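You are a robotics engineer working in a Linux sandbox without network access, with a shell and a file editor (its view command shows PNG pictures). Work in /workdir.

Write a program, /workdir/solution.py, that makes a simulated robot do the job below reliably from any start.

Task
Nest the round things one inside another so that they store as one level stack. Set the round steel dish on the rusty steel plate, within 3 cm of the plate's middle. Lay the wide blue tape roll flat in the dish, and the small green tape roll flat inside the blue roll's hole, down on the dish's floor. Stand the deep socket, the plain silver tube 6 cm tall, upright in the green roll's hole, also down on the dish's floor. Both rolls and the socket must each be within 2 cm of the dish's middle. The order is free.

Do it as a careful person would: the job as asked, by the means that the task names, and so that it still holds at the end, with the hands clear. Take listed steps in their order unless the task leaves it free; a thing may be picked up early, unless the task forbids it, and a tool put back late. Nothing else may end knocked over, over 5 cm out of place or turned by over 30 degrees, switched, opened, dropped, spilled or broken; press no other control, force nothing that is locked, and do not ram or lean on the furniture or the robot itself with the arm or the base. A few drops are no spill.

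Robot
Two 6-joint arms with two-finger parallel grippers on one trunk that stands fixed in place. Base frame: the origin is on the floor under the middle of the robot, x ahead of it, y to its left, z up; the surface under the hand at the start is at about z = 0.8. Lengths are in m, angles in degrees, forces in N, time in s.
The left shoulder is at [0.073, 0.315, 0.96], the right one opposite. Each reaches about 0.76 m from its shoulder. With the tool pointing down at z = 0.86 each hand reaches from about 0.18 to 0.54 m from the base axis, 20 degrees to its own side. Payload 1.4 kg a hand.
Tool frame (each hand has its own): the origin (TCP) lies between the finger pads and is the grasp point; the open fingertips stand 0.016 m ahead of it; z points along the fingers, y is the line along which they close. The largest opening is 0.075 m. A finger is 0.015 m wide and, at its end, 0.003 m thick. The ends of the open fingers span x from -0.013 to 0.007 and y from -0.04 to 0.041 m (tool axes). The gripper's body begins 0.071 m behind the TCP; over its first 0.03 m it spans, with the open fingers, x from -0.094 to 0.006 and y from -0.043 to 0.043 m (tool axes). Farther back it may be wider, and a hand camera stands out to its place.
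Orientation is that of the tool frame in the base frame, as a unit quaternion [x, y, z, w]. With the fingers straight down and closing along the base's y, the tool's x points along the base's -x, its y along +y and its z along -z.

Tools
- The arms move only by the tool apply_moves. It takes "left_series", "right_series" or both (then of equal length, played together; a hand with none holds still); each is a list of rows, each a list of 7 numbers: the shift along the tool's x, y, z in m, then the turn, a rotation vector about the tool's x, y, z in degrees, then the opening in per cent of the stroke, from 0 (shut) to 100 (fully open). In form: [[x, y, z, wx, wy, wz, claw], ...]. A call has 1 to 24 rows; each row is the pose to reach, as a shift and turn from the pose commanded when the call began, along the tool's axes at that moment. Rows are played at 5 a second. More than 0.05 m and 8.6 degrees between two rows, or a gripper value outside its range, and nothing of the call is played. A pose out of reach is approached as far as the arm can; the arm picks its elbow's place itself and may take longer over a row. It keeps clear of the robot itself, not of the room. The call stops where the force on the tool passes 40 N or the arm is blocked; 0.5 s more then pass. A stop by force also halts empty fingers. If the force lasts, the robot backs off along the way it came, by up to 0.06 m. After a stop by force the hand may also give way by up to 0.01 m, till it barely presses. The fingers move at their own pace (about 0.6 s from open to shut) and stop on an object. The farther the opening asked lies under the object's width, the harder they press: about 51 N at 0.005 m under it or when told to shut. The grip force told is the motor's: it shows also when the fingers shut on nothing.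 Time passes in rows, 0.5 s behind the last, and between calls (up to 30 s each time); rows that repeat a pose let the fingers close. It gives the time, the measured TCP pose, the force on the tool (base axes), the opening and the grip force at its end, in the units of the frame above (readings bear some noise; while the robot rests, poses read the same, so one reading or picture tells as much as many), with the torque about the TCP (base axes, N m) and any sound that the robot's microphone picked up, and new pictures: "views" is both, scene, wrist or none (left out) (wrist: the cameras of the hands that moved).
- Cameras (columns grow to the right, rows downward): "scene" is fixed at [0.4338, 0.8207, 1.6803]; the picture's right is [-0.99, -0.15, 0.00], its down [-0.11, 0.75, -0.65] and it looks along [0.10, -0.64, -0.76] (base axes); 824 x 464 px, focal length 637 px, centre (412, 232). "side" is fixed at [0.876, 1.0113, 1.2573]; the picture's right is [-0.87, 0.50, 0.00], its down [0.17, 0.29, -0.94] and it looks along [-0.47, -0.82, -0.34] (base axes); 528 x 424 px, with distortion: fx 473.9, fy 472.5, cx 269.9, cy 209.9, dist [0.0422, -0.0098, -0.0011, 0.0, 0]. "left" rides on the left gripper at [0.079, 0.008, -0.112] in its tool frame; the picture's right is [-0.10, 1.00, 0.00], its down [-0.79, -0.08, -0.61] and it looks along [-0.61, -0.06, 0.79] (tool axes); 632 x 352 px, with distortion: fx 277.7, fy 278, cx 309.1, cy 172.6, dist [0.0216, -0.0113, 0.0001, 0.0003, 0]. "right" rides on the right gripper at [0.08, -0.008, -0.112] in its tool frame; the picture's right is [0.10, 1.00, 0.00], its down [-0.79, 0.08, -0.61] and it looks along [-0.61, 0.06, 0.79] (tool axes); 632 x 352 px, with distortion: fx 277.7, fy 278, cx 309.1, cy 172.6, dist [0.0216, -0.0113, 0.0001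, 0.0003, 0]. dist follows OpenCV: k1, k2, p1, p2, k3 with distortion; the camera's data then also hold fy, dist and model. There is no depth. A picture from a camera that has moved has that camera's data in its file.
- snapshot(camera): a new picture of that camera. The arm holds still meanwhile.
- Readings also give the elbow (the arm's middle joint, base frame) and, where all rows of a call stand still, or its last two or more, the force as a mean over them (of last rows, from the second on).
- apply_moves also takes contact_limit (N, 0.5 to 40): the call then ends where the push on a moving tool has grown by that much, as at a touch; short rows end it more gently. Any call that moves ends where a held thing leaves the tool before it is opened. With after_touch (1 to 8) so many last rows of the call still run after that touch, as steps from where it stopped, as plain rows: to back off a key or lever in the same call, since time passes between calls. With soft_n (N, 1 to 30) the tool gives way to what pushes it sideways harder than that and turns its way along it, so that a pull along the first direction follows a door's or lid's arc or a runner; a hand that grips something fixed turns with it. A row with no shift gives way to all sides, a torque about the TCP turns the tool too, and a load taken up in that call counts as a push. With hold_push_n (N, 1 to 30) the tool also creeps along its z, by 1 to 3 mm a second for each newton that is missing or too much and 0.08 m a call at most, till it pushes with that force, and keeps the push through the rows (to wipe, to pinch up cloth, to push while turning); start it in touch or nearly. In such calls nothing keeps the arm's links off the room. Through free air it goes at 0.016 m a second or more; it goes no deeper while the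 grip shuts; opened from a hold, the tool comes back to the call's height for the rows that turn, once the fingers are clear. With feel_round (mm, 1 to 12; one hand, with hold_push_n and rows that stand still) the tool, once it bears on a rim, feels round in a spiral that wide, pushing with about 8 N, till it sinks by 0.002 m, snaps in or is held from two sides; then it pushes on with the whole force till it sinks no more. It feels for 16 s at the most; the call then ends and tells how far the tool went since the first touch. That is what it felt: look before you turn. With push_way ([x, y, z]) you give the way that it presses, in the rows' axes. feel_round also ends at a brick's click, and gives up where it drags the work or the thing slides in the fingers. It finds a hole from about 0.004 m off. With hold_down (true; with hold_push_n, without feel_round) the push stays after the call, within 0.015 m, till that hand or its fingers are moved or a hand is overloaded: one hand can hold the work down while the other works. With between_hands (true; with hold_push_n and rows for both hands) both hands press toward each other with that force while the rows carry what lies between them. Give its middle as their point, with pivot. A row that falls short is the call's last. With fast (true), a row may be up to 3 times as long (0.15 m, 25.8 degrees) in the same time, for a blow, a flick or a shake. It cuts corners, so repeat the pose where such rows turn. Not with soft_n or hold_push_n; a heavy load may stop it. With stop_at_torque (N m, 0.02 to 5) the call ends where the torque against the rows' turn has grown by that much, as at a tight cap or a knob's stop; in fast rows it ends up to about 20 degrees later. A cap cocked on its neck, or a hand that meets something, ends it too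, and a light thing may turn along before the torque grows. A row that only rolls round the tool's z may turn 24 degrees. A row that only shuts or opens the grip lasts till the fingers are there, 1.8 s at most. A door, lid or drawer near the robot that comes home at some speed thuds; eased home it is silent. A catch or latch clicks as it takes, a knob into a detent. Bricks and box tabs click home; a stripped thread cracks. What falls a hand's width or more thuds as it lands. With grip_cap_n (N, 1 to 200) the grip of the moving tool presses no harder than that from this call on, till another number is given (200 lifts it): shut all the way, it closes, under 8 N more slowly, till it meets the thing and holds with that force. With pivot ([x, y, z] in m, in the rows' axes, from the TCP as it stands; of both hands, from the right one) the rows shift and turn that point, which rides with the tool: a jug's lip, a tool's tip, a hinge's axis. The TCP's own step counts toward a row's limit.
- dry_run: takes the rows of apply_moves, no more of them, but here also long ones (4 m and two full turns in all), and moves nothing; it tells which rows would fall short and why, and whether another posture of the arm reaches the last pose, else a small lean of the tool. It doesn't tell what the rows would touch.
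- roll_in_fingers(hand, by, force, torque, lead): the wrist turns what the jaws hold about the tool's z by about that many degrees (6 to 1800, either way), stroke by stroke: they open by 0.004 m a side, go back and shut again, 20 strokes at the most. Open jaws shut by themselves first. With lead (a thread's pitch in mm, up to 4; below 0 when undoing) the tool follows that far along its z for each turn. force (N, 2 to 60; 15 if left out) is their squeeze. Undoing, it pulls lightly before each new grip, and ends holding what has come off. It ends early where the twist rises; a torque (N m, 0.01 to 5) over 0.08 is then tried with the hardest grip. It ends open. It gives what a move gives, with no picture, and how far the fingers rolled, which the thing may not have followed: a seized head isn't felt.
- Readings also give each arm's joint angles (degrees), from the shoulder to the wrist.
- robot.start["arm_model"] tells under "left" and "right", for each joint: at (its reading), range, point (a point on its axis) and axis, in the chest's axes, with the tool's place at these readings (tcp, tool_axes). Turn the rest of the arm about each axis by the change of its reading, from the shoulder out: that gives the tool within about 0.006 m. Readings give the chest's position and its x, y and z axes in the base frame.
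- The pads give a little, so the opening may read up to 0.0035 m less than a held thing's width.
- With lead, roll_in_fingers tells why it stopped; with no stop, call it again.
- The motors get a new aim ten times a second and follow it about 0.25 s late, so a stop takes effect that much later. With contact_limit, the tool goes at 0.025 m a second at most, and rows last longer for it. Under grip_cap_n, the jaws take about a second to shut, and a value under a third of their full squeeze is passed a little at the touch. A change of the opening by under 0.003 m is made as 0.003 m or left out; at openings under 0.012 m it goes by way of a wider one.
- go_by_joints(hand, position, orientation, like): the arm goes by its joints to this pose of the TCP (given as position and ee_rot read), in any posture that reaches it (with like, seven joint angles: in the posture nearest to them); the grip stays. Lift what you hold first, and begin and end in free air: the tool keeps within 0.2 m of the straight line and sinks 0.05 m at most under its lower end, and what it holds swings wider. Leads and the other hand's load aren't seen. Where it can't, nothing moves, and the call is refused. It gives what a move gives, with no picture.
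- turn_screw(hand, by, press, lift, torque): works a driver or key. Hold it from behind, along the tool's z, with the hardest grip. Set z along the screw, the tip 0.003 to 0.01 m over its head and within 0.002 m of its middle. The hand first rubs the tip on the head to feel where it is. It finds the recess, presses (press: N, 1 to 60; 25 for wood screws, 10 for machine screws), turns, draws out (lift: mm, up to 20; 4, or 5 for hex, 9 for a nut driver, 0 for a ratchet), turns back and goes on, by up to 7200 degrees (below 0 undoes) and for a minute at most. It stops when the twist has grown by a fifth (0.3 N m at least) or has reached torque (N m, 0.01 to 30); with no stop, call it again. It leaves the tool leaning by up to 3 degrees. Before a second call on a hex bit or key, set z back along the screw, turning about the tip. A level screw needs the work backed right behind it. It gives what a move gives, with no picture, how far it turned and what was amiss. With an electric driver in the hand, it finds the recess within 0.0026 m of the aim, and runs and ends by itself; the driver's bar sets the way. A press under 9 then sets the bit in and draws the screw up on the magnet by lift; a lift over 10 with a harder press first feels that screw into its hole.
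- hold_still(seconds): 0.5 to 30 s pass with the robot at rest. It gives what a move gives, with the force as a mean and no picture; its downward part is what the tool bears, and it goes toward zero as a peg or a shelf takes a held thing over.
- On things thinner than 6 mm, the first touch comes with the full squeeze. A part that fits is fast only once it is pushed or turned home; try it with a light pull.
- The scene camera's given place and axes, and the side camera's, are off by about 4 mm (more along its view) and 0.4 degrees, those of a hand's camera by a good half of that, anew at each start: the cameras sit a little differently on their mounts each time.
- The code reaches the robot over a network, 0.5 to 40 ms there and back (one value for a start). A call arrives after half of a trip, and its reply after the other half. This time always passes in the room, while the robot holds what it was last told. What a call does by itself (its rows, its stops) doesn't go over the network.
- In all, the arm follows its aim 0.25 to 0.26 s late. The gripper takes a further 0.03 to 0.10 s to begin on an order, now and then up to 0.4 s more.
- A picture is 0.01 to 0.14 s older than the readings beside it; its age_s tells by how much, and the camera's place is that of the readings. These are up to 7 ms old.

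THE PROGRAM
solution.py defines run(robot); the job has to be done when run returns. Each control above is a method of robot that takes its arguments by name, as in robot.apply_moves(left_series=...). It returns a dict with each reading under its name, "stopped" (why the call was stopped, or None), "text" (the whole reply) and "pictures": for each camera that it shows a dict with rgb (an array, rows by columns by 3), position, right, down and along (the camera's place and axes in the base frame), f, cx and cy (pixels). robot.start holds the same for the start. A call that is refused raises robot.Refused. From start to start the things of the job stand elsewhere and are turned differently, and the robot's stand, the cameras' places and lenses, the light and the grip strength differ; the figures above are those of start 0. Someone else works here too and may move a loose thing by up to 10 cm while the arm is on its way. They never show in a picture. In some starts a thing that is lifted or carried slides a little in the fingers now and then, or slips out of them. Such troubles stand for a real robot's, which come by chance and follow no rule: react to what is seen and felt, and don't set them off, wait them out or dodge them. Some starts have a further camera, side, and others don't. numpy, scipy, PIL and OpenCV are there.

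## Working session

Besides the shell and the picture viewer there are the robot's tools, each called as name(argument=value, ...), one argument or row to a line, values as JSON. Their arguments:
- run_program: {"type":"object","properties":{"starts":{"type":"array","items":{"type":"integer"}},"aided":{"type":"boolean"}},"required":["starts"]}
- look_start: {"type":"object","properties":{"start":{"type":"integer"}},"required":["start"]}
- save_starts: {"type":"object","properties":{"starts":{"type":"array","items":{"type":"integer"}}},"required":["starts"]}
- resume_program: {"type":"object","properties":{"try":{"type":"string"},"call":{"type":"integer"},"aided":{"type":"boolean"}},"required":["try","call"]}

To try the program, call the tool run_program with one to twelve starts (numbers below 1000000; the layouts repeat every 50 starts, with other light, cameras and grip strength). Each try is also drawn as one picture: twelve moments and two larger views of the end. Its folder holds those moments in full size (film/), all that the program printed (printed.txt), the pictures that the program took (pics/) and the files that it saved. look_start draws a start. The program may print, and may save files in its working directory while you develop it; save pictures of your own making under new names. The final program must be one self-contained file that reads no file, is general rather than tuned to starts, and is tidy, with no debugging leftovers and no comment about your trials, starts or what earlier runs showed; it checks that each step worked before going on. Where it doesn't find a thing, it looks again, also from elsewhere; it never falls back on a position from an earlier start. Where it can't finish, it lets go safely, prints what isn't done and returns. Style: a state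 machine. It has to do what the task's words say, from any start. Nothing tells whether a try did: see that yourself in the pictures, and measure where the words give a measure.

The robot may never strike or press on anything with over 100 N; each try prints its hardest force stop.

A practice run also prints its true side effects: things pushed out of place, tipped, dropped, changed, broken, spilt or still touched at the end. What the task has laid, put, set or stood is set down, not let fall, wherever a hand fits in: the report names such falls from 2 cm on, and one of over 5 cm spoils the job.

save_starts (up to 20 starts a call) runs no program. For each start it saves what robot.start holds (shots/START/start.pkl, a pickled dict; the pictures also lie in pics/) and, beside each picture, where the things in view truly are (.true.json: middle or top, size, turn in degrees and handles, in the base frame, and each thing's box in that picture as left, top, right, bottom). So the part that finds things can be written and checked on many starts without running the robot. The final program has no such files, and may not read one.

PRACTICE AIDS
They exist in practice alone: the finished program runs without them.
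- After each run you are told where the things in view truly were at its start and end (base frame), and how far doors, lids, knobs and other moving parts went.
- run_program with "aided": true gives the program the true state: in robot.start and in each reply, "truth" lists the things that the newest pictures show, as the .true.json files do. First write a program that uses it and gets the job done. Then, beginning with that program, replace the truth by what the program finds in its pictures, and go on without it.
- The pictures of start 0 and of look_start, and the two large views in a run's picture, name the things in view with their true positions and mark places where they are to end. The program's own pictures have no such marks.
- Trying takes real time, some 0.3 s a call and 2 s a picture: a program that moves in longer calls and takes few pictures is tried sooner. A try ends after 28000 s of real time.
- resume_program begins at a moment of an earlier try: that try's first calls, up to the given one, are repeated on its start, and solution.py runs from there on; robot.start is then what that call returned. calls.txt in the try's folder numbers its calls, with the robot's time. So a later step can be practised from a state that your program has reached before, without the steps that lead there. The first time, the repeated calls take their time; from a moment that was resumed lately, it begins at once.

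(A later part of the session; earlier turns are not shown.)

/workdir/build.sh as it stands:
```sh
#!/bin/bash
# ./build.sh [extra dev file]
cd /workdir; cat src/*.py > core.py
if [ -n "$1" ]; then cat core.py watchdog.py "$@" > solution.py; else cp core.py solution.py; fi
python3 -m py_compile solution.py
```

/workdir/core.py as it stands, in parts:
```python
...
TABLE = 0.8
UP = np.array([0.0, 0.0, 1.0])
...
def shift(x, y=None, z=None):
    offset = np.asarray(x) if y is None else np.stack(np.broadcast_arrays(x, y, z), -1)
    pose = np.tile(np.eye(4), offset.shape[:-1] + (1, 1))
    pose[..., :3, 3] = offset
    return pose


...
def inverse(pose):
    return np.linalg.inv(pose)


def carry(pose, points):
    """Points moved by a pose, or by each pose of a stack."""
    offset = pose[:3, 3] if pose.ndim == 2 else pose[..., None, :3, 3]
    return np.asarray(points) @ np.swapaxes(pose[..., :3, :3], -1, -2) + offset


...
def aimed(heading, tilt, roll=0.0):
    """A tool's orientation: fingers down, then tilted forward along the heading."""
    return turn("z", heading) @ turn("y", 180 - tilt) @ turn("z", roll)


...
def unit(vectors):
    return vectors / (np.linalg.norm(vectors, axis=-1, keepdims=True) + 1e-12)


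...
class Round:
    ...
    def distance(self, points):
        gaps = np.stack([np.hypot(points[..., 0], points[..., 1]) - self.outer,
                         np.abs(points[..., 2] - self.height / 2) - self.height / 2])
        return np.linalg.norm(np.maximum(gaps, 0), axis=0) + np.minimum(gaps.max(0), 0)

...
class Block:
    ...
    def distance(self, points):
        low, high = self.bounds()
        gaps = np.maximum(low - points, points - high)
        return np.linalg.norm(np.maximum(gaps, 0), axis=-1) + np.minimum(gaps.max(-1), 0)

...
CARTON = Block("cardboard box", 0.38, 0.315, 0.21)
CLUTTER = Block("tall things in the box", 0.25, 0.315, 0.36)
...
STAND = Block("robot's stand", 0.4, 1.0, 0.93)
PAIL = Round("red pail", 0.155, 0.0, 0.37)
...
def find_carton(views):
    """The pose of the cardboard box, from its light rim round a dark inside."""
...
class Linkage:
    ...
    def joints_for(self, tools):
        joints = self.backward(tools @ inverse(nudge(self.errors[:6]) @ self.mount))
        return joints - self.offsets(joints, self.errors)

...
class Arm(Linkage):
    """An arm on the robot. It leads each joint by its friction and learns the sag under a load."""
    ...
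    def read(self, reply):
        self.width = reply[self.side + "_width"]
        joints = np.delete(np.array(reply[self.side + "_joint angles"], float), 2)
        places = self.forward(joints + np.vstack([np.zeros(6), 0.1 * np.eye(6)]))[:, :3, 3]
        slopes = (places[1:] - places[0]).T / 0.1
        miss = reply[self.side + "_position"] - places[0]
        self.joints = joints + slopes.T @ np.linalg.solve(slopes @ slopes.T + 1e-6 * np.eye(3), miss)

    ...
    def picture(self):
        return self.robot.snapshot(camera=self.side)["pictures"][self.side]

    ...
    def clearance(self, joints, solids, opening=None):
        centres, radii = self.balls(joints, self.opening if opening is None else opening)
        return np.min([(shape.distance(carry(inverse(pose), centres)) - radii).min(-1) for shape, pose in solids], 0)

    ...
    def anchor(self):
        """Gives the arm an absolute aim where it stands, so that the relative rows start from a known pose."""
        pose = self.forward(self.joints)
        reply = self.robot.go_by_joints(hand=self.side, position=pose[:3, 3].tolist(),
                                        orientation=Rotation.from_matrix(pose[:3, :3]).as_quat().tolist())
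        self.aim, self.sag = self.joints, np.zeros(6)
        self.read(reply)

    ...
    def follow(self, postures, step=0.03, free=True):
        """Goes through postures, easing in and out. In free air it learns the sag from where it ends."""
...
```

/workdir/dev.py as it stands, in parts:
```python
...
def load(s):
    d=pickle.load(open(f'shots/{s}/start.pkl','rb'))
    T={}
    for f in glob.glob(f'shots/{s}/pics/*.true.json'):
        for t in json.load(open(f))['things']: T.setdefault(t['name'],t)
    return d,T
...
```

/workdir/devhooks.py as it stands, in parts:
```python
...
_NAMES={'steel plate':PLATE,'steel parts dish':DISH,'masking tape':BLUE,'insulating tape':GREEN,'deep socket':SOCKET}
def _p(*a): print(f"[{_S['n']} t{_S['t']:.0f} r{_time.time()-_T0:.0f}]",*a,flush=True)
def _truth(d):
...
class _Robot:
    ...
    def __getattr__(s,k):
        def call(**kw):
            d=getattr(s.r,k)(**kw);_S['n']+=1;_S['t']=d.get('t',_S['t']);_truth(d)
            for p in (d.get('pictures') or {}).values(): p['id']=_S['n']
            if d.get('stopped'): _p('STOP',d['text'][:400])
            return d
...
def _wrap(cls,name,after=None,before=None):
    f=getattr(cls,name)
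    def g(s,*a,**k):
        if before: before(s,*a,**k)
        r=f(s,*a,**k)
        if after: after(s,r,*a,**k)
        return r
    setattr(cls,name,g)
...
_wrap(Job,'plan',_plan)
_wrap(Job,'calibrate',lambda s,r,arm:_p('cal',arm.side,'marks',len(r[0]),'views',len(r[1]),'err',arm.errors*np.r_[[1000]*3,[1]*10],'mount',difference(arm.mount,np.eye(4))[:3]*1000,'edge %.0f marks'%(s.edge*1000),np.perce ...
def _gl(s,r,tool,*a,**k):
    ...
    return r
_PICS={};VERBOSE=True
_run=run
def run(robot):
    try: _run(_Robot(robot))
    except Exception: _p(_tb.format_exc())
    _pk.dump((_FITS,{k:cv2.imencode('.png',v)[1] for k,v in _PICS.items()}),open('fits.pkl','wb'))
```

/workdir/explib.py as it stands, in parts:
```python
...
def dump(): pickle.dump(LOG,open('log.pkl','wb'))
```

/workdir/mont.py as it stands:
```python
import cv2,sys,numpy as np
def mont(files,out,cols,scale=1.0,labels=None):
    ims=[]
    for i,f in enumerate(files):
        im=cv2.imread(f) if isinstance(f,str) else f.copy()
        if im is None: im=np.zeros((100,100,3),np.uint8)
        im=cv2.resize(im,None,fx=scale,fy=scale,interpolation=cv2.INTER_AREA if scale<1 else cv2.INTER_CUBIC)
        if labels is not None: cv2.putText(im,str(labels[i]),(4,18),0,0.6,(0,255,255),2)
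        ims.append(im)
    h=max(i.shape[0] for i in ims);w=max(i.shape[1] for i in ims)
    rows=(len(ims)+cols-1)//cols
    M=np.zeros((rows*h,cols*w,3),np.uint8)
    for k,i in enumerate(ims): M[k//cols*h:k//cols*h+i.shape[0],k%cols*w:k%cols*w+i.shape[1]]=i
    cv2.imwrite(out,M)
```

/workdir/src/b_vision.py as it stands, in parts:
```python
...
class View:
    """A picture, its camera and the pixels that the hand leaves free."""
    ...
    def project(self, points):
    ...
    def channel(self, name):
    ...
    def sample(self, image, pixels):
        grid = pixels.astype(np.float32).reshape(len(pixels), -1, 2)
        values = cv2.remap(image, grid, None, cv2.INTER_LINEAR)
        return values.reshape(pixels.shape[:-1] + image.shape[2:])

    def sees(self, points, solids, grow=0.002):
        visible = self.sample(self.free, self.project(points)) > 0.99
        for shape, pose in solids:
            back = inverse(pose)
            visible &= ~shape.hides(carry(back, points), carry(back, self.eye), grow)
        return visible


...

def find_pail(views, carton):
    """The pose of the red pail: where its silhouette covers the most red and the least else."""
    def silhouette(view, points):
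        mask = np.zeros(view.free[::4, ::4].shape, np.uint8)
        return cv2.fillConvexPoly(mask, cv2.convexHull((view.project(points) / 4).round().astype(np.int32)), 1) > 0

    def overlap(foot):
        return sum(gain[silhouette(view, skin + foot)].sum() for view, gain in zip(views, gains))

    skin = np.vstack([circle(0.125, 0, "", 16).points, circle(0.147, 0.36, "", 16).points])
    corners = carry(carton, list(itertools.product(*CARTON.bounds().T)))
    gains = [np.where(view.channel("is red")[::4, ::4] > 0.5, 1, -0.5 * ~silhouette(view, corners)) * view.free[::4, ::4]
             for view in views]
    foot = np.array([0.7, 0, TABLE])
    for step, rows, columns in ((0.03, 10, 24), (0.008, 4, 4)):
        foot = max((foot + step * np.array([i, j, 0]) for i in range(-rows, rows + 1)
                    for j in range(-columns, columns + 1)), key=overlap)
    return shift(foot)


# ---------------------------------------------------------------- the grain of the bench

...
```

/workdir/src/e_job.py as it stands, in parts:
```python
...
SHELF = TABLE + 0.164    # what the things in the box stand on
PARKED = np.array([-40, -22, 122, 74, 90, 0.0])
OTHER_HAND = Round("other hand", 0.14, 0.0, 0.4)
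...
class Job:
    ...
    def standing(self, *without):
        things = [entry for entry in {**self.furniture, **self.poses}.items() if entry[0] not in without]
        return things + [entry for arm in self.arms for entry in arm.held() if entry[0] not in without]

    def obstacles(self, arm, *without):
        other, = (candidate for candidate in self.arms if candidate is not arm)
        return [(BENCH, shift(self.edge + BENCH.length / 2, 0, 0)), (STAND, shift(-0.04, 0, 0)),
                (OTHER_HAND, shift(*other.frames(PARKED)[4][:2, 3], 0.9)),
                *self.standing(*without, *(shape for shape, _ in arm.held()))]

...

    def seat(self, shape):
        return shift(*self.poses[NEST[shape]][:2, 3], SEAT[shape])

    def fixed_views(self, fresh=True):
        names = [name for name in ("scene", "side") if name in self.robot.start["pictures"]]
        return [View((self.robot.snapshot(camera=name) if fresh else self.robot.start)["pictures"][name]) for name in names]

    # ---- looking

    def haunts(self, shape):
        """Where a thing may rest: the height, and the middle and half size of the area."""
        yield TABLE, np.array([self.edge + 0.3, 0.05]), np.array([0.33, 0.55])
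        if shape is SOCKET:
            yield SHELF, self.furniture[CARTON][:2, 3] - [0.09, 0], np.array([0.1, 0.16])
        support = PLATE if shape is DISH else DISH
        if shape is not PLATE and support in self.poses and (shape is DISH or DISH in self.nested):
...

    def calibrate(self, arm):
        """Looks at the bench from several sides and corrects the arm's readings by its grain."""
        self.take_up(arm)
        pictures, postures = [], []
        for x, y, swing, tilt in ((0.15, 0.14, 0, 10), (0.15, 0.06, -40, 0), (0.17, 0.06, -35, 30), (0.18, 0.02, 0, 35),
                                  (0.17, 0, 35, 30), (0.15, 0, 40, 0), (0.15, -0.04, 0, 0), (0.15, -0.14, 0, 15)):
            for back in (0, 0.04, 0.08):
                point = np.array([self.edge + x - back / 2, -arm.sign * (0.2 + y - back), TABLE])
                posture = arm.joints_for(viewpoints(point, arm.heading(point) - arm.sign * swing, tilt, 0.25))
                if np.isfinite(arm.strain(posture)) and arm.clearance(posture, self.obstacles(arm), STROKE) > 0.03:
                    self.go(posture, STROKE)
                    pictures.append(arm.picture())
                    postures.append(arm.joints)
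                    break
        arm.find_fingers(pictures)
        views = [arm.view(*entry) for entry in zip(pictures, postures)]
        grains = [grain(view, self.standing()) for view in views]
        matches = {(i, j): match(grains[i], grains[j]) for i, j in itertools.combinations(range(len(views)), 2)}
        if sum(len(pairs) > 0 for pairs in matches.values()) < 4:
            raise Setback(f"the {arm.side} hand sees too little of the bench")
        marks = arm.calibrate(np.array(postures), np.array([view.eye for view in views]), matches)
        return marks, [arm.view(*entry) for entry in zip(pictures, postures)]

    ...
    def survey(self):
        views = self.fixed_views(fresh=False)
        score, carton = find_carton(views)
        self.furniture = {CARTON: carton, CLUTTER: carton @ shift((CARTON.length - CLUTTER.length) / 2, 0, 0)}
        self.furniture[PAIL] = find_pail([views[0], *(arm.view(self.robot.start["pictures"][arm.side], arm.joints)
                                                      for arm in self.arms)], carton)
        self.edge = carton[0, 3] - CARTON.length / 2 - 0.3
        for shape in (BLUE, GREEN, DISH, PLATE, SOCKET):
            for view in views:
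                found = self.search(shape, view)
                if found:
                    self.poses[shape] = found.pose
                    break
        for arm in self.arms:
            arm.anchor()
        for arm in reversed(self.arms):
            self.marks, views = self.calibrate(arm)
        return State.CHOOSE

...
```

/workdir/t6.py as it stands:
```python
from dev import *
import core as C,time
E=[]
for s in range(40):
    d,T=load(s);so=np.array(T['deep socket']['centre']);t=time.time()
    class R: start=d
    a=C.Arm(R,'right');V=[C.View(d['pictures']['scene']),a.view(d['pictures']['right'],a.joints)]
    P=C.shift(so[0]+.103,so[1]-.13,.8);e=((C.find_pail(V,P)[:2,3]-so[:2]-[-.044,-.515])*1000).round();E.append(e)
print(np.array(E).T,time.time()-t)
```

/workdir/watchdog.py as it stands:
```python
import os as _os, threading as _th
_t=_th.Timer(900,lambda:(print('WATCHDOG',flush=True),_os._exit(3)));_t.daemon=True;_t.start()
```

```bash
cd /workdir; python3 - <<'E'
s=open('src/b_vision.py').read()
a=s.index('def find_pail');b=s.index('# ---------------------------------------------------------------- the grain')
s=s[:a]+'''def find_pail(views, solids):
    """The pose of the red pail, from red just inside its silhouette and none just outside."""
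    x, y = np.meshgrid(np.arange(0.4, 1.0, 0.008), np.arange(-0.8, 0.8, 0.008))
    feet = np.c_[x.ravel(), y.ravel(), np.full(x.size, TABLE)]
    feet = feet[np.min([shape.distance(carry(inverse(pose), feet)) for shape, pose in solids], 0) > 0.12]
    score = np.zeros(len(feet))
    for view in views:
        toward = (view.eye - feet) * [1, 1, 0]
        heading = np.arctan2(toward[:, 1], toward[:, 0])
        flank = np.arccos(np.minimum(0.135 / np.linalg.norm(toward, axis=1), 1))
        for height, part in [(0, part) for part in np.linspace(-0.8, 0.8, 13)] + list(itertools.product(
                np.linspace(0.02, 0.34, 9), (-1, 1))):
            radial = np.c_[np.cos(heading + part * flank), np.sin(heading + part * flank), 0 * flank]
            for gap in (0.008, 0.02):
                inside, outside = (feet + height * UP + (0.125 + 0.06 * height + way) * radial for way in (-gap, gap))
                red = [view.sample(view.channel("is red"), view.project(points)) for points in (inside, outside)]
                score += view.sees(inside, solids) * view.sees(outside, solids) * (red[0] - red[1])
    return shift(feet[score.argmax()])


'''+s[b:]
open('src/b_vision.py','w').write(s)
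s=open('src/e_job.py').read()
s=s.replace("for arm in self.arms)], carton)","for arm in self.arms)], self.standing())")
open('src/e_job.py','w').write(s)
E
./build.sh devhooks.py; sed -i 's/C.find_pail(V,P)/C.find_pail(V,[(C.CARTON,P)])/' t6.py; python3 t6.py
```

```text
[[  -4.  -34.  -16.   -2.   -2.  -26.   -8.    0.  -74.    0.   -6.    0.
   -14.    8.   -2.    0.    4.   -4.  -10.    2.   -8.  -10.  -22.  -16.
    -4.   -6.   -2.    0.  -16.    0.  -16.  -34.  -24.  -10.    0.  -14.
    -2.  -88. -216.   -8.]
 [  -6.  -30.  -38.    8.    2.  -36.   -2.    2. -104.   -2.    8.   -6.
     8.   -6.    2.   10.    2.    2.   16.  -16.    2.   -6.  -38.    6.
    -6.    0.    8.   30.   10.   -6.    2.   -8.   -6.    2.    2.    0.
    20. -118.  -62.    8.]] 0.4330732822418213
```

```bash
cd /workdir; python3 - <<'E'
s=open('src/e_job.py').read()
s=s.replace("PARKED = np.array([-40, -22, 122, 74, 90, 0.0])","PARKED = np.array([-30, -18, 120, 58, 90, 0.0])")
a=s.index('    def fixed_views');b=s.index('    # ---- looking')
s=s[:a]+'''    def fixed_views(self):
        return [View(self.robot.snapshot(camera=name)["pictures"][name])
                for name in ("scene", "side") if name in self.robot.start["pictures"]]

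'''+s[b:]
a=s.index('        views = self.fixed_views(fresh=False)');b=s.index('        score, carton')
s=s[:a]+'''        for arm in self.arms:
            arm.anchor()
            arm.follow([np.r_[arm.joints[0], PARKED[1:]], PARKED])
        views = self.fixed_views()
'''+s[b:]
a=s.index('        self.furniture[PAIL] =');b=s.index('        self.edge = carton')
s=s[:a]+'''        self.furniture[PAIL] = find_pail([views[0], self.arms[1].view()], self.standing())
'''+s[b:]
s=s.replace('''        for arm in self.arms:
            arm.anchor()
        for arm in reversed''','''        for arm in reversed''')
open('src/e_job.py','w').write(s)
s=open('devhooks.py').read()
s=s.replace("_PICS={};","_wrap(Job,'survey',lambda s,r:_p('furniture',{k.name:v[:2,3]*1000 for k,v in s.furniture.items()}))\n_PICS={};")
open('devhooks.py','w').write(s)
E
./build.sh devhooks.py; python3 - <<'E'
from dev import *
for s in range(40):
    d,T=load(s);print(s,[ (np.array(T[n]['centre'][:2])*100).round().astype(int).tolist() for n in('steel plate','steel parts dish','masking tape','insulating tape','deep socket')],end=' ;; ' if s%2==0 else '\n')
E
```

```text
0 [[57, -3], [59, 35], [47, -30], [76, 20], [77, 6]] ;; 1 [[44, -2], [42, 24], [47, -20], [62, 20], [72, 6]]
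2 [[36, -5], [54, 24], [42, -22], [75, 24], [67, 6]] ;; 3 [[45, 7], [42, 35], [42, -15], [67, 23], [72, 12]]
4 [[42, -6], [44, 22], [42, -26], [68, 27], [72, 6]] ;; 5 [[50, -9], [47, 28], [52, -27], [76, 12], [72, 2]]
6 [[37, 5], [36, 41], [33, -16], [75, 27], [67, 16]] ;; 7 [[43, 2], [52, 34], [37, -20], [73, 24], [67, 6]]
8 [[46, -4], [43, 26], [41, -27], [63, 27], [72, 12]] ;; 9 [[37, 13], [38, 39], [38, -5], [75, 25], [67, 16]]
10 [[31, 2], [40, 38], [28, -18], [70, 31], [62, 12]] ;; 11 [[34, -1], [39, 19], [45, -18], [69, 18], [67, 6]]
12 [[34, 9], [43, 33], [32, -14], [70, 20], [62, 12]] ;; 13 [[45, -5], [53, 26], [37, -32], [73, 14], [67, 6]]
14 [[41, 0], [46, 34], [40, -26], [73, 26], [72, 6]] ;; 15 [[38, -3], [45, 20], [37, -23], [68, 16], [67, 6]]
16 [[49, 1], [54, 25], [47, -29], [73, 23], [77, 6]] ;; 17 [[57, -8], [48, 27], [48, -28], [69, 32], [77, 6]]
18 [[51, -1], [49, 38], [41, -25], [66, 20], [72, 12]] ;; 19 [[30, 3], [49, 26], [28, -21], [65, 19], [62, 12]]
20 [[42, 1], [48, 34], [37, -24], [75, 19], [67, 6]] ;; 21 [[52, 7], [51, 31], [50, -19], [71, 29], [72, 6]]
22 [[32, 8], [48, 33], [42, -22], [70, 18], [62, 6]] ;; 23 [[37, 16], [54, 42], [36, -18], [72, 26], [67, 16]]
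24 [[49, -10], [55, 33], [45, -28], [75, 20], [77, 6]] ;; 25 [[44, 3], [39, 34], [29, -11], [55, 38], [62, 12]]
26 [[41, 2], [48, 39], [42, -19], [75, 31], [72, 12]] ;; 27 [[43, 12], [46, 33], [38, -20], [67, 29], [67, 16]]
28 [[40, 6], [41, 29], [49, -20], [58, 14], [67, 6]] ;; 29 [[35, -1], [47, 23], [37, -26], [70, 24], [67, 6]]
30 [[43, -5], [41, 36], [38, -24], [59, 14], [67, 6]] ;; 31 [[40, -1], [45, 16], [41, -17], [77, 29], [72, 12]]
32 [[35, -6], [46, 25], [38, -30], [72, 26], [67, 6]] ;; 33 [[41, 2], [52, 36], [52, -20], [74, 25], [72, 6]]
34 [[47, -1], [59, 23], [38, -18], [74, 28], [67, 6]] ;; 35 [[38, -1], [48, 32], [44, -17], [64, 22], [62, 12]]
36 [[45, -3], [48, 24], [45, -23], [67, 19], [72, 2]] ;; 37 [[44, 2], [52, 24], [34, -20], [72, 18], [67, 6]]
38 [[47, 3], [43, 22], [39, -22], [73, 24], [67, 6]] ;; 39 [[44, 7], [48, 32], [39, -11], [70, 33], [67, 12]]
```

run_program(
  starts=[1],
  aided=true,
)

```text
start 1: the program ran to its end; ended at 26 s after 10 calls; force stops 0; side effects: red pail was pushed out of place; pail bail is still touched; picture: runs/005_start1/film.png
truly, at the start (base frame, m): steel parts dish middle [0.423, 0.243, 0.821], turned -42.0 degrees; steel plate middle [0.439, -0.015, 0.806], turned -94.0 degrees; masking tape middle [0.469, -0.205, 0.812], turned -26.0 degrees; insulating tape middle [0.621, 0.205, 0.809], turned -112.0 degrees; deep socket middle [0.718, 0.065, 0.994], turned -90.0 degrees; drift punch middle [0.675, -0.178, 0.976], turned -70.0 degrees; red pail middle [0.674, -0.45, 0.98], turned -90.0 degrees; ball bearing race middle [0.66, -0.118, 0.97], turned -90.0 degrees; rusty 11 mm combination wrench middle [0.718, -0.195, 0.968], turned -2.0 degrees; 9 mm combination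 wrench middle [0.713, -0.165, 0.968], turned -10.0 degrees; spark plug box middle [0.757, -0.179, 0.986], turned -60.0 degrees; rusty 11 mm combination wrench middle [0.653, 0.002, 0.968], turned -88.0 degrees; steel case lid middle [0.717, -0.068, 0.961], turned to -0.0 degrees (shut 0.0, open 100.0); 3/8 in combination wrench middle [0.67, 0.001, 0.975], turned -76.0 degrees; 10 mm combination wrench middle [0.685, 0.011, 0.968], turned -94.0 degrees
truly, at the end (base frame, m): steel parts dish middle [0.423, 0.243, 0.821], turned -42.0 degrees; steel plate middle [0.439, -0.015, 0.806], turned -94.0 degrees; masking tape middle [0.469, -0.205, 0.812], turned -26.0 degrees; insulating tape middle [0.621, 0.205, 0.809], turned -112.0 degrees; deep socket middle [0.718, 0.065, 0.994], turned -90.0 degrees; drift punch middle [0.675, -0.178, 0.976], turned -70.0 degrees; ball bearing race middle [0.66, -0.118, 0.97], turned -90.0 degrees; rusty 11 mm combination wrench middle [0.718, -0.195, 0.968], turned -2.0 degrees; red pail middle [0.724, -0.421, 0.98], turned -115.0 degrees; 9 mm combination wrench middle [0.713, -0.165, 0.968], turned -10.0 degrees; pail handle middle [0.628, -0.522, 1.023], turned to -0.0 degrees (shut 0.0, open 237.0); spark plug box middle [0.757, -0.179, 0.986], turned -60.0 degrees; steel case lid middle [0.717, -0.068, 0.961], turned to -0.0 degrees (shut 0.0, open 100.0); rusty 11 mm combination wrench middle [0.653, 0.002, 0.968], turned -88.0 degrees; 3/8 in combination wrench middle [0.67, 0.001, 0.975], turned -76.0 degrees; orange lot tag middle [0.763, -0.071, 1.015], its own corners [[0.772, -0.033, 1.067], [0.725, -0.089, 0.966], [0.754, -0.11, 0.964], [0.803, -0.051, 1.063]], 72% lying open
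truly, parts that move: steel case lid turns from 0 (shut) to 100 (open) degrees: -0 at the start, -0 to -0 on the way, -0 at the end; pail handle turns from 0 (shut) to 237 (open) degrees: -0 at the start, -0 to -0 on the way, -0 at the end

[7 t10 r7]     fit blue roll [5] at [ 474.2 -208.8  800. ] slope 0.1 share 1.00 shown 0.56 moved [ 0.2 -0.8 -0. ] TRUE err [ 5.1 -3.8  0.5] 0
[7 t10 r7]     fit green roll [5] at [625.1 202.9 799.8] slope 0.1 share 0.93 shown 1.00 moved [-1.9 -0.1 -0.2] TRUE err [ 4.1 -2.1  0.3] 0
[7 t10 r7]     fit green roll [5] at [642.4 155.  800. ] slope 0.0 share 0.32 shown 0.34 moved [ 5.4  0.  -0. ] TRUE err [ 21.4 -50.    0.5] 0
[7 t10 r8]     fit steel dish [5] at [427.5 239.9 800.3] slope 0.7 share 0.98 shown 0.87 moved [ 0.5 -1.1  0.3] TRUE err [ 4.7 -3.2  0.3] 0
[7 t10 r8]     fit steel dish [5] at [468.7 229.1 800.1] slope 0.4 share 0.47 shown 0.85 moved [1.7 0.1 0.1] TRUE err [ 45.8 -13.9   0.1] 0
[7 t10 r11]     fit rusty plate [5] at [444.3 -18.1 799.8] slope 0.1 share 1.00 shown 0.60 moved [-0.4  1.2 -0.2] TRUE err [ 5.3 -3.1 -0.2] 0
[7 t10 r11]     fit rusty plate [5] at [472.6 -49.8 800. ] slope 0.0 share 0.86 shown 0.46 moved [-0.1  1.4  0. ] TRUE err [ 33.6 -34.8   0. ] 0
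[7 t10 r13]     fit socket [5] at [393.6 -41.2 800. ] slope 0.0 share 0.31 shown 0.81 moved [ 1.1  1.3 -0. ] TRUE err [-324.4 -106.2 -164. ] 0
[7 t10 r13]     fit socket [5] at [405.3 293.5 800. ] slope 0.1 share 0.41 shown 1.00 moved [-4.2  6.  -0. ] TRUE err [-312.7  228.6 -164. ] 0
[7 t10 r15]     fit socket [6] at [494.2 295.5 800. ] slope 0.0 share 0.47 shown 1.00 moved [0.7 3.  0. ] TRUE err [-223.8  230.5 -164. ] 0
[7 t10 r15]     fit socket [6] at [553.5 149.9 799.8] slope 0.0 share 0.47 shown 1.00 moved [12.  17.4 -0.2] TRUE err [-164.5   84.9 -164.2] 0
[7 t10 r15]     fit socket [6] at [748.1  82.  964. ] slope 0.0 share 0.65 shown 0.47 moved [ 1.6  0.5 -0. ] TRUE err [30.1 17.  -0. ] 0
[7 t10 r15]     fit socket [6] at [773.3 109.6 964. ] slope 0.0 share 0.47 shown 1.00 moved [ 2.8 10.1 -0. ] TRUE err [55.3 44.6 -0. ] 0
[8 t23 r18]   travel right [ 457.6 -333.1  938.9] tilt 15 dq [ 0.3 -3.  -1.9  0.  -0.5  0.4]
[10 t26 r20] STOP t: 25.6
left_position: [0.2603, 0.4139, 0.978]
left_ee_rot: [-0.254, 0.95, 0.045, 0.173]
left_contact_force: [0.4, -0.1, -1.1]
left_torque: [0.0, 0.03, 0.02]
left_width: 0.075
left_grip_force: 0.0
left_joint angles: [-29.7, -18.8, 0.0, 120.6, 57.6, 89.9, 0.2]
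left_elbow: [0.004, 0.268, 1.2101]
right_position: [0.4734, -0.3056, 0.9291]
right_ee_rot: [-0.209, 0.976, -0.015, 0.065]
right_contact_forc
survey: the right arm stopped: stopped in row 10 (right hand): the arm was blocked; the commanded pose is now the measured one
[10 t26 r20] == RECOVER
```

```bash
cd /workdir; ls runs/005_start1/pics; cat runs/005_start1/calls.txt | cut -c1-150; python3 - <<'E'
from dev import *
f=sorted(glob.glob('runs/005_start1/pics/*.png'))
mont(f[4:],'v/a.png',2,1,[x.split('/')[-1] for x in f[4:]])
E
```

```text
000_left.json
000_left.png
000_right.json
000_right.png
000_scene.json
000_scene.png
000_side.json
000_side.png
007_scene.json
007_scene.png
008_side.json
008_side.png
009_right.json
009_right.png
012_right.json
012_right.png
1 0.8 s go_by_joints
2 5.0 s apply_moves
3 5.8 s go_by_joints
4 10.1 s apply_moves
5 10.1 s snapshot
6 10.1 s snapshot
7 11.2 s snapshot
8 23.2 s apply_moves
9 23.2 s snapshot
10 25.6 s apply_moves
```

View /workdir/v/a.png

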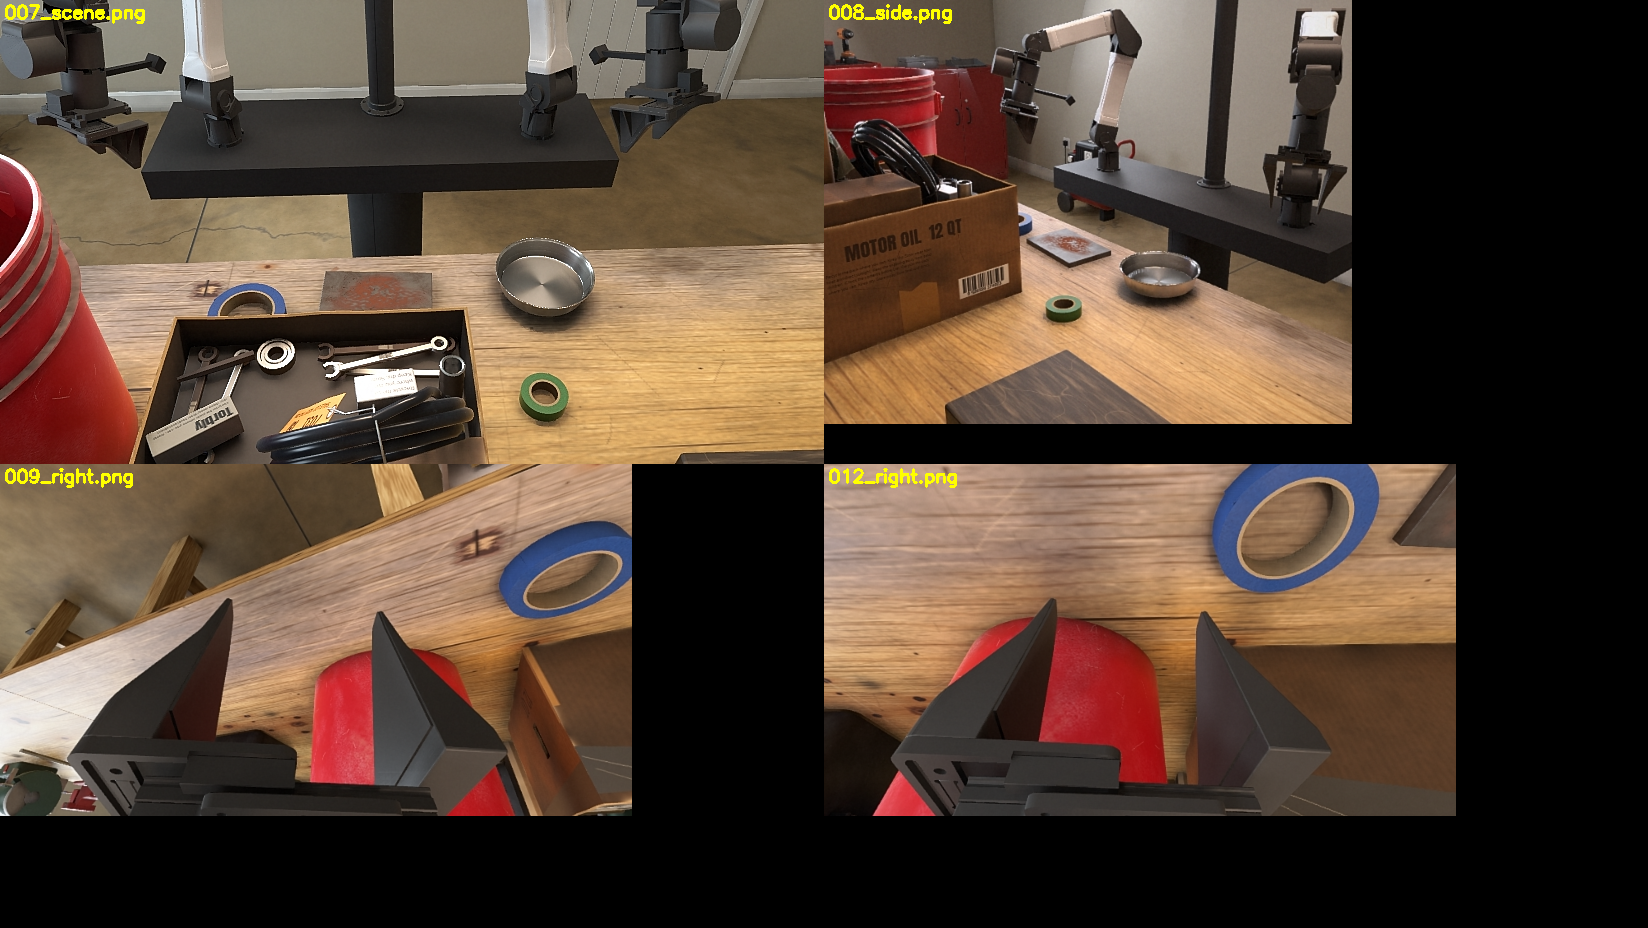

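```bash
cd /workdir; cat >> dev.py <<'E'
def pic(f):
    p=json.load(open(f[:-3]+'json'));p['rgb']=cv2.imread(f)[...,::-1].copy();return p
E
python3 - <<'E'
from dev import *
import core as C
np.set_printoptions(precision=3,suppress=True)
d,T=load(1)
class R: start=d
a=C.Arm(R,'right');D='runs/005_start1/pics/'
V=[C.View(pic(D+'007_scene.png')),a.view(pic(D+'009_right.png'),C.PARKED)]
_,P=C.find_carton([V[0],C.View(pic(D+'008_side.png'))]);print(P[:3,3])
sol=[(C.CARTON,P),(C.CLUTTER,P@C.shift(.065,0,0))]
for v in (V,V[:1],V[1:]):print(C.find_pail(v,sol)[:3,3])
print(V[1].channel('is red')[220,340],V[1].rgb[220,340],V[1].rgb[195,420])
q=a.joints_for(C.shift(.4576,-.333,.939)@C.aimed(-5,15))
print(a.clearance(q,[(C.PAIL,C.shift(.674,-.45,.8))]))
E
```

```text
[ 0.828 -0.069  0.8  ]
[ 0.736 -0.48   0.8  ]
[ 0.448 -0.616  0.8  ]
[ 0.744 -0.488  0.8  ]
1.0 [208.38   37.299  45.501] [68.203 29.273 24.589]
-0.010072424016239798
```

```bash
cd /workdir; python3 - <<'E'
s=open('src/e_job.py').read()
a=s.index('        self.furniture = {CARTON');b=s.index('        self.edge = carton')
s=s[:a]+'''        self.furniture = {CARTON: carton}
        left, right = self.arms
        glance = right.picture(), right.joints
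        pail = find_pail([views[0], right.view(*glance)], self.standing())
        self.furniture[PAIL] = shift(0.09 * unit((right.base - pail[:3, 3]) * [1, 1, 0])) @ pail
'''+s[b:]
s=s.replace('''        for arm in reversed(self.arms):
            self.marks, views = self.calibrate(arm)
''','''        self.marks, close = self.calibrate(right, -0.12)
        self.furniture[PAIL] = find_pail([views[0], right.view(*glance), *close[:2]], self.standing(PAIL))
        self.marks, close = self.calibrate(left, 0.2)
''')
s=s.replace("def calibrate(self, arm):","def calibrate(self, arm, middle):")
s=s.replace("-arm.sign * (0.2 + y - back), TABLE]","middle - arm.sign * (y - back), TABLE]")
s=s.replace('''(STAND, shift(-0.04, 0, 0)),
''','''(STAND, shift(-0.04, 0, 0)),
                (CLUTTER, self.furniture[CARTON] @ shift((CARTON.length - CLUTTER.length) / 2, 0, 0)),
''')
open('src/e_job.py','w').write(s)
s=open('devhooks.py').read()
s=s.replace("lambda s,r,arm:_p('cal'","lambda s,r,arm,m:_p('cal'").replace("_p('STOP',d['text'][:400])","_p('STOP',d['stopped'])")
s=s.replace('''def _p(*a): print(f"[{_S['n']} t{_S['t']:.0f} r{_time.time()-_T0:.0f}]",*a,flush=True)''','''_LOG=open('log.txt','w')
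def _p(*a): print(f"[{_S['n']} t{_S['t']:.0f} r{_time.time()-_T0:.0f}]",*a,flush=True,file=_LOG)
_print=print
def print(*a,**k):
    if 'file' not in k: _p('!!',*a)
    _print(*a,**k)''')
s=s.replace("except Exception: _p(_tb.format_exc())","except Exception: print(_tb.format_exc())")
s=s.replace("    _pk.dump((_FITS","    _LOG.close();_pk.dump((_FITS")
open('devhooks.py','w').write(s)
E
./build.sh devhooks.py
```

```text
(no output)
```

run_program(
  starts=[1],
  aided=true,
)

```text
start 1: the program ran to its end; ended at 251 s after 123 calls; force stops 0; side effects: none; picture: runs/006_start1/film.png
truly, at the start (base frame, m): steel parts dish middle [0.423, 0.243, 0.821], turned -42.0 degrees; steel plate middle [0.439, -0.015, 0.806], turned -94.0 degrees; masking tape middle [0.469, -0.205, 0.812], turned -26.0 degrees; insulating tape middle [0.621, 0.205, 0.809], turned -112.0 degrees; deep socket middle [0.718, 0.065, 0.994], turned -90.0 degrees; drift punch middle [0.675, -0.178, 0.976], turned -70.0 degrees; red pail middle [0.674, -0.45, 0.98], turned -90.0 degrees; ball bearing race middle [0.66, -0.118, 0.97], turned -90.0 degrees; rusty 11 mm combination wrench middle [0.718, -0.195, 0.968], turned -2.0 degrees; 9 mm combination wrench middle [0.713, -0.165, 0.968], turned -10.0 degrees; spark plug box middle [0.757, -0.179, 0.986], turned -60.0 degrees; rusty 11 mm combination wrench middle [0.653, 0.002, 0.968], turned -88.0 degrees; steel case lid middle [0.717, -0.068, 0.961], turned to -0.0 degrees (shut 0.0, open 100.0); 3/8 in combination wrench middle [0.67, 0.001, 0.975], turned -76.0 degrees; 10 mm combination wrench middle [0.685, 0.011, 0.968], turned -94.0 degrees
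truly, at the end (base frame, m): steel parts dish middle [0.43, -0.034, 0.829], turned -32.0 degrees; steel plate middle [0.503, -0.041, 0.806], turned -89.0 degrees; masking tape middle [0.469, -0.205, 0.812], turned -26.0 degrees; insulating tape middle [0.621, 0.205, 0.809], turned -112.0 degrees; deep socket middle [0.718, 0.065, 0.994], turned -90.0 degrees; drift punch middle [0.675, -0.178, 0.976], turned -70.0 degrees; ball bearing race middle [0.66, -0.118, 0.97], turned -90.0 degrees; rusty 11 mm combination wrench middle [0.718, -0.195, 0.968], turned -2.0 degrees; red pail middle [0.674, -0.45, 0.98], turned -90.0 degrees; 9 mm combination wrench middle [0.713, -0.165, 0.968], turned -10.0 degrees; spark plug box middle [0.757, -0.179, 0.986], turned -60.0 degrees; steel case lid middle [0.717, -0.068, 0.961], turned to -0.0 degrees (shut 0.0, open 100.0); rusty 11 mm combination wrench middle [0.653, 0.002, 0.968], turned -88.0 degrees; 3/8 in combination wrench middle [0.67, 0.001, 0.975], turned -76.0 degrees; pail handle middle [0.628, -0.581, 1.023], turned to -0.0 degrees (shut 0.0, open 237.0); 10 mm combination wrench middle [0.685, 0.011, 0.968], turned -94.0 degrees
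truly, parts that move: steel case lid turns from 0 (shut) to 100 (open) degrees: -0 at the start, -0 to -0 on the way, -0 at the end; pail handle turns from 0 (shut) to 237 (open) degrees: -0 at the start, -0 to -0 on the way, -0 at the end
plan: the rusty plate is not to be found
```

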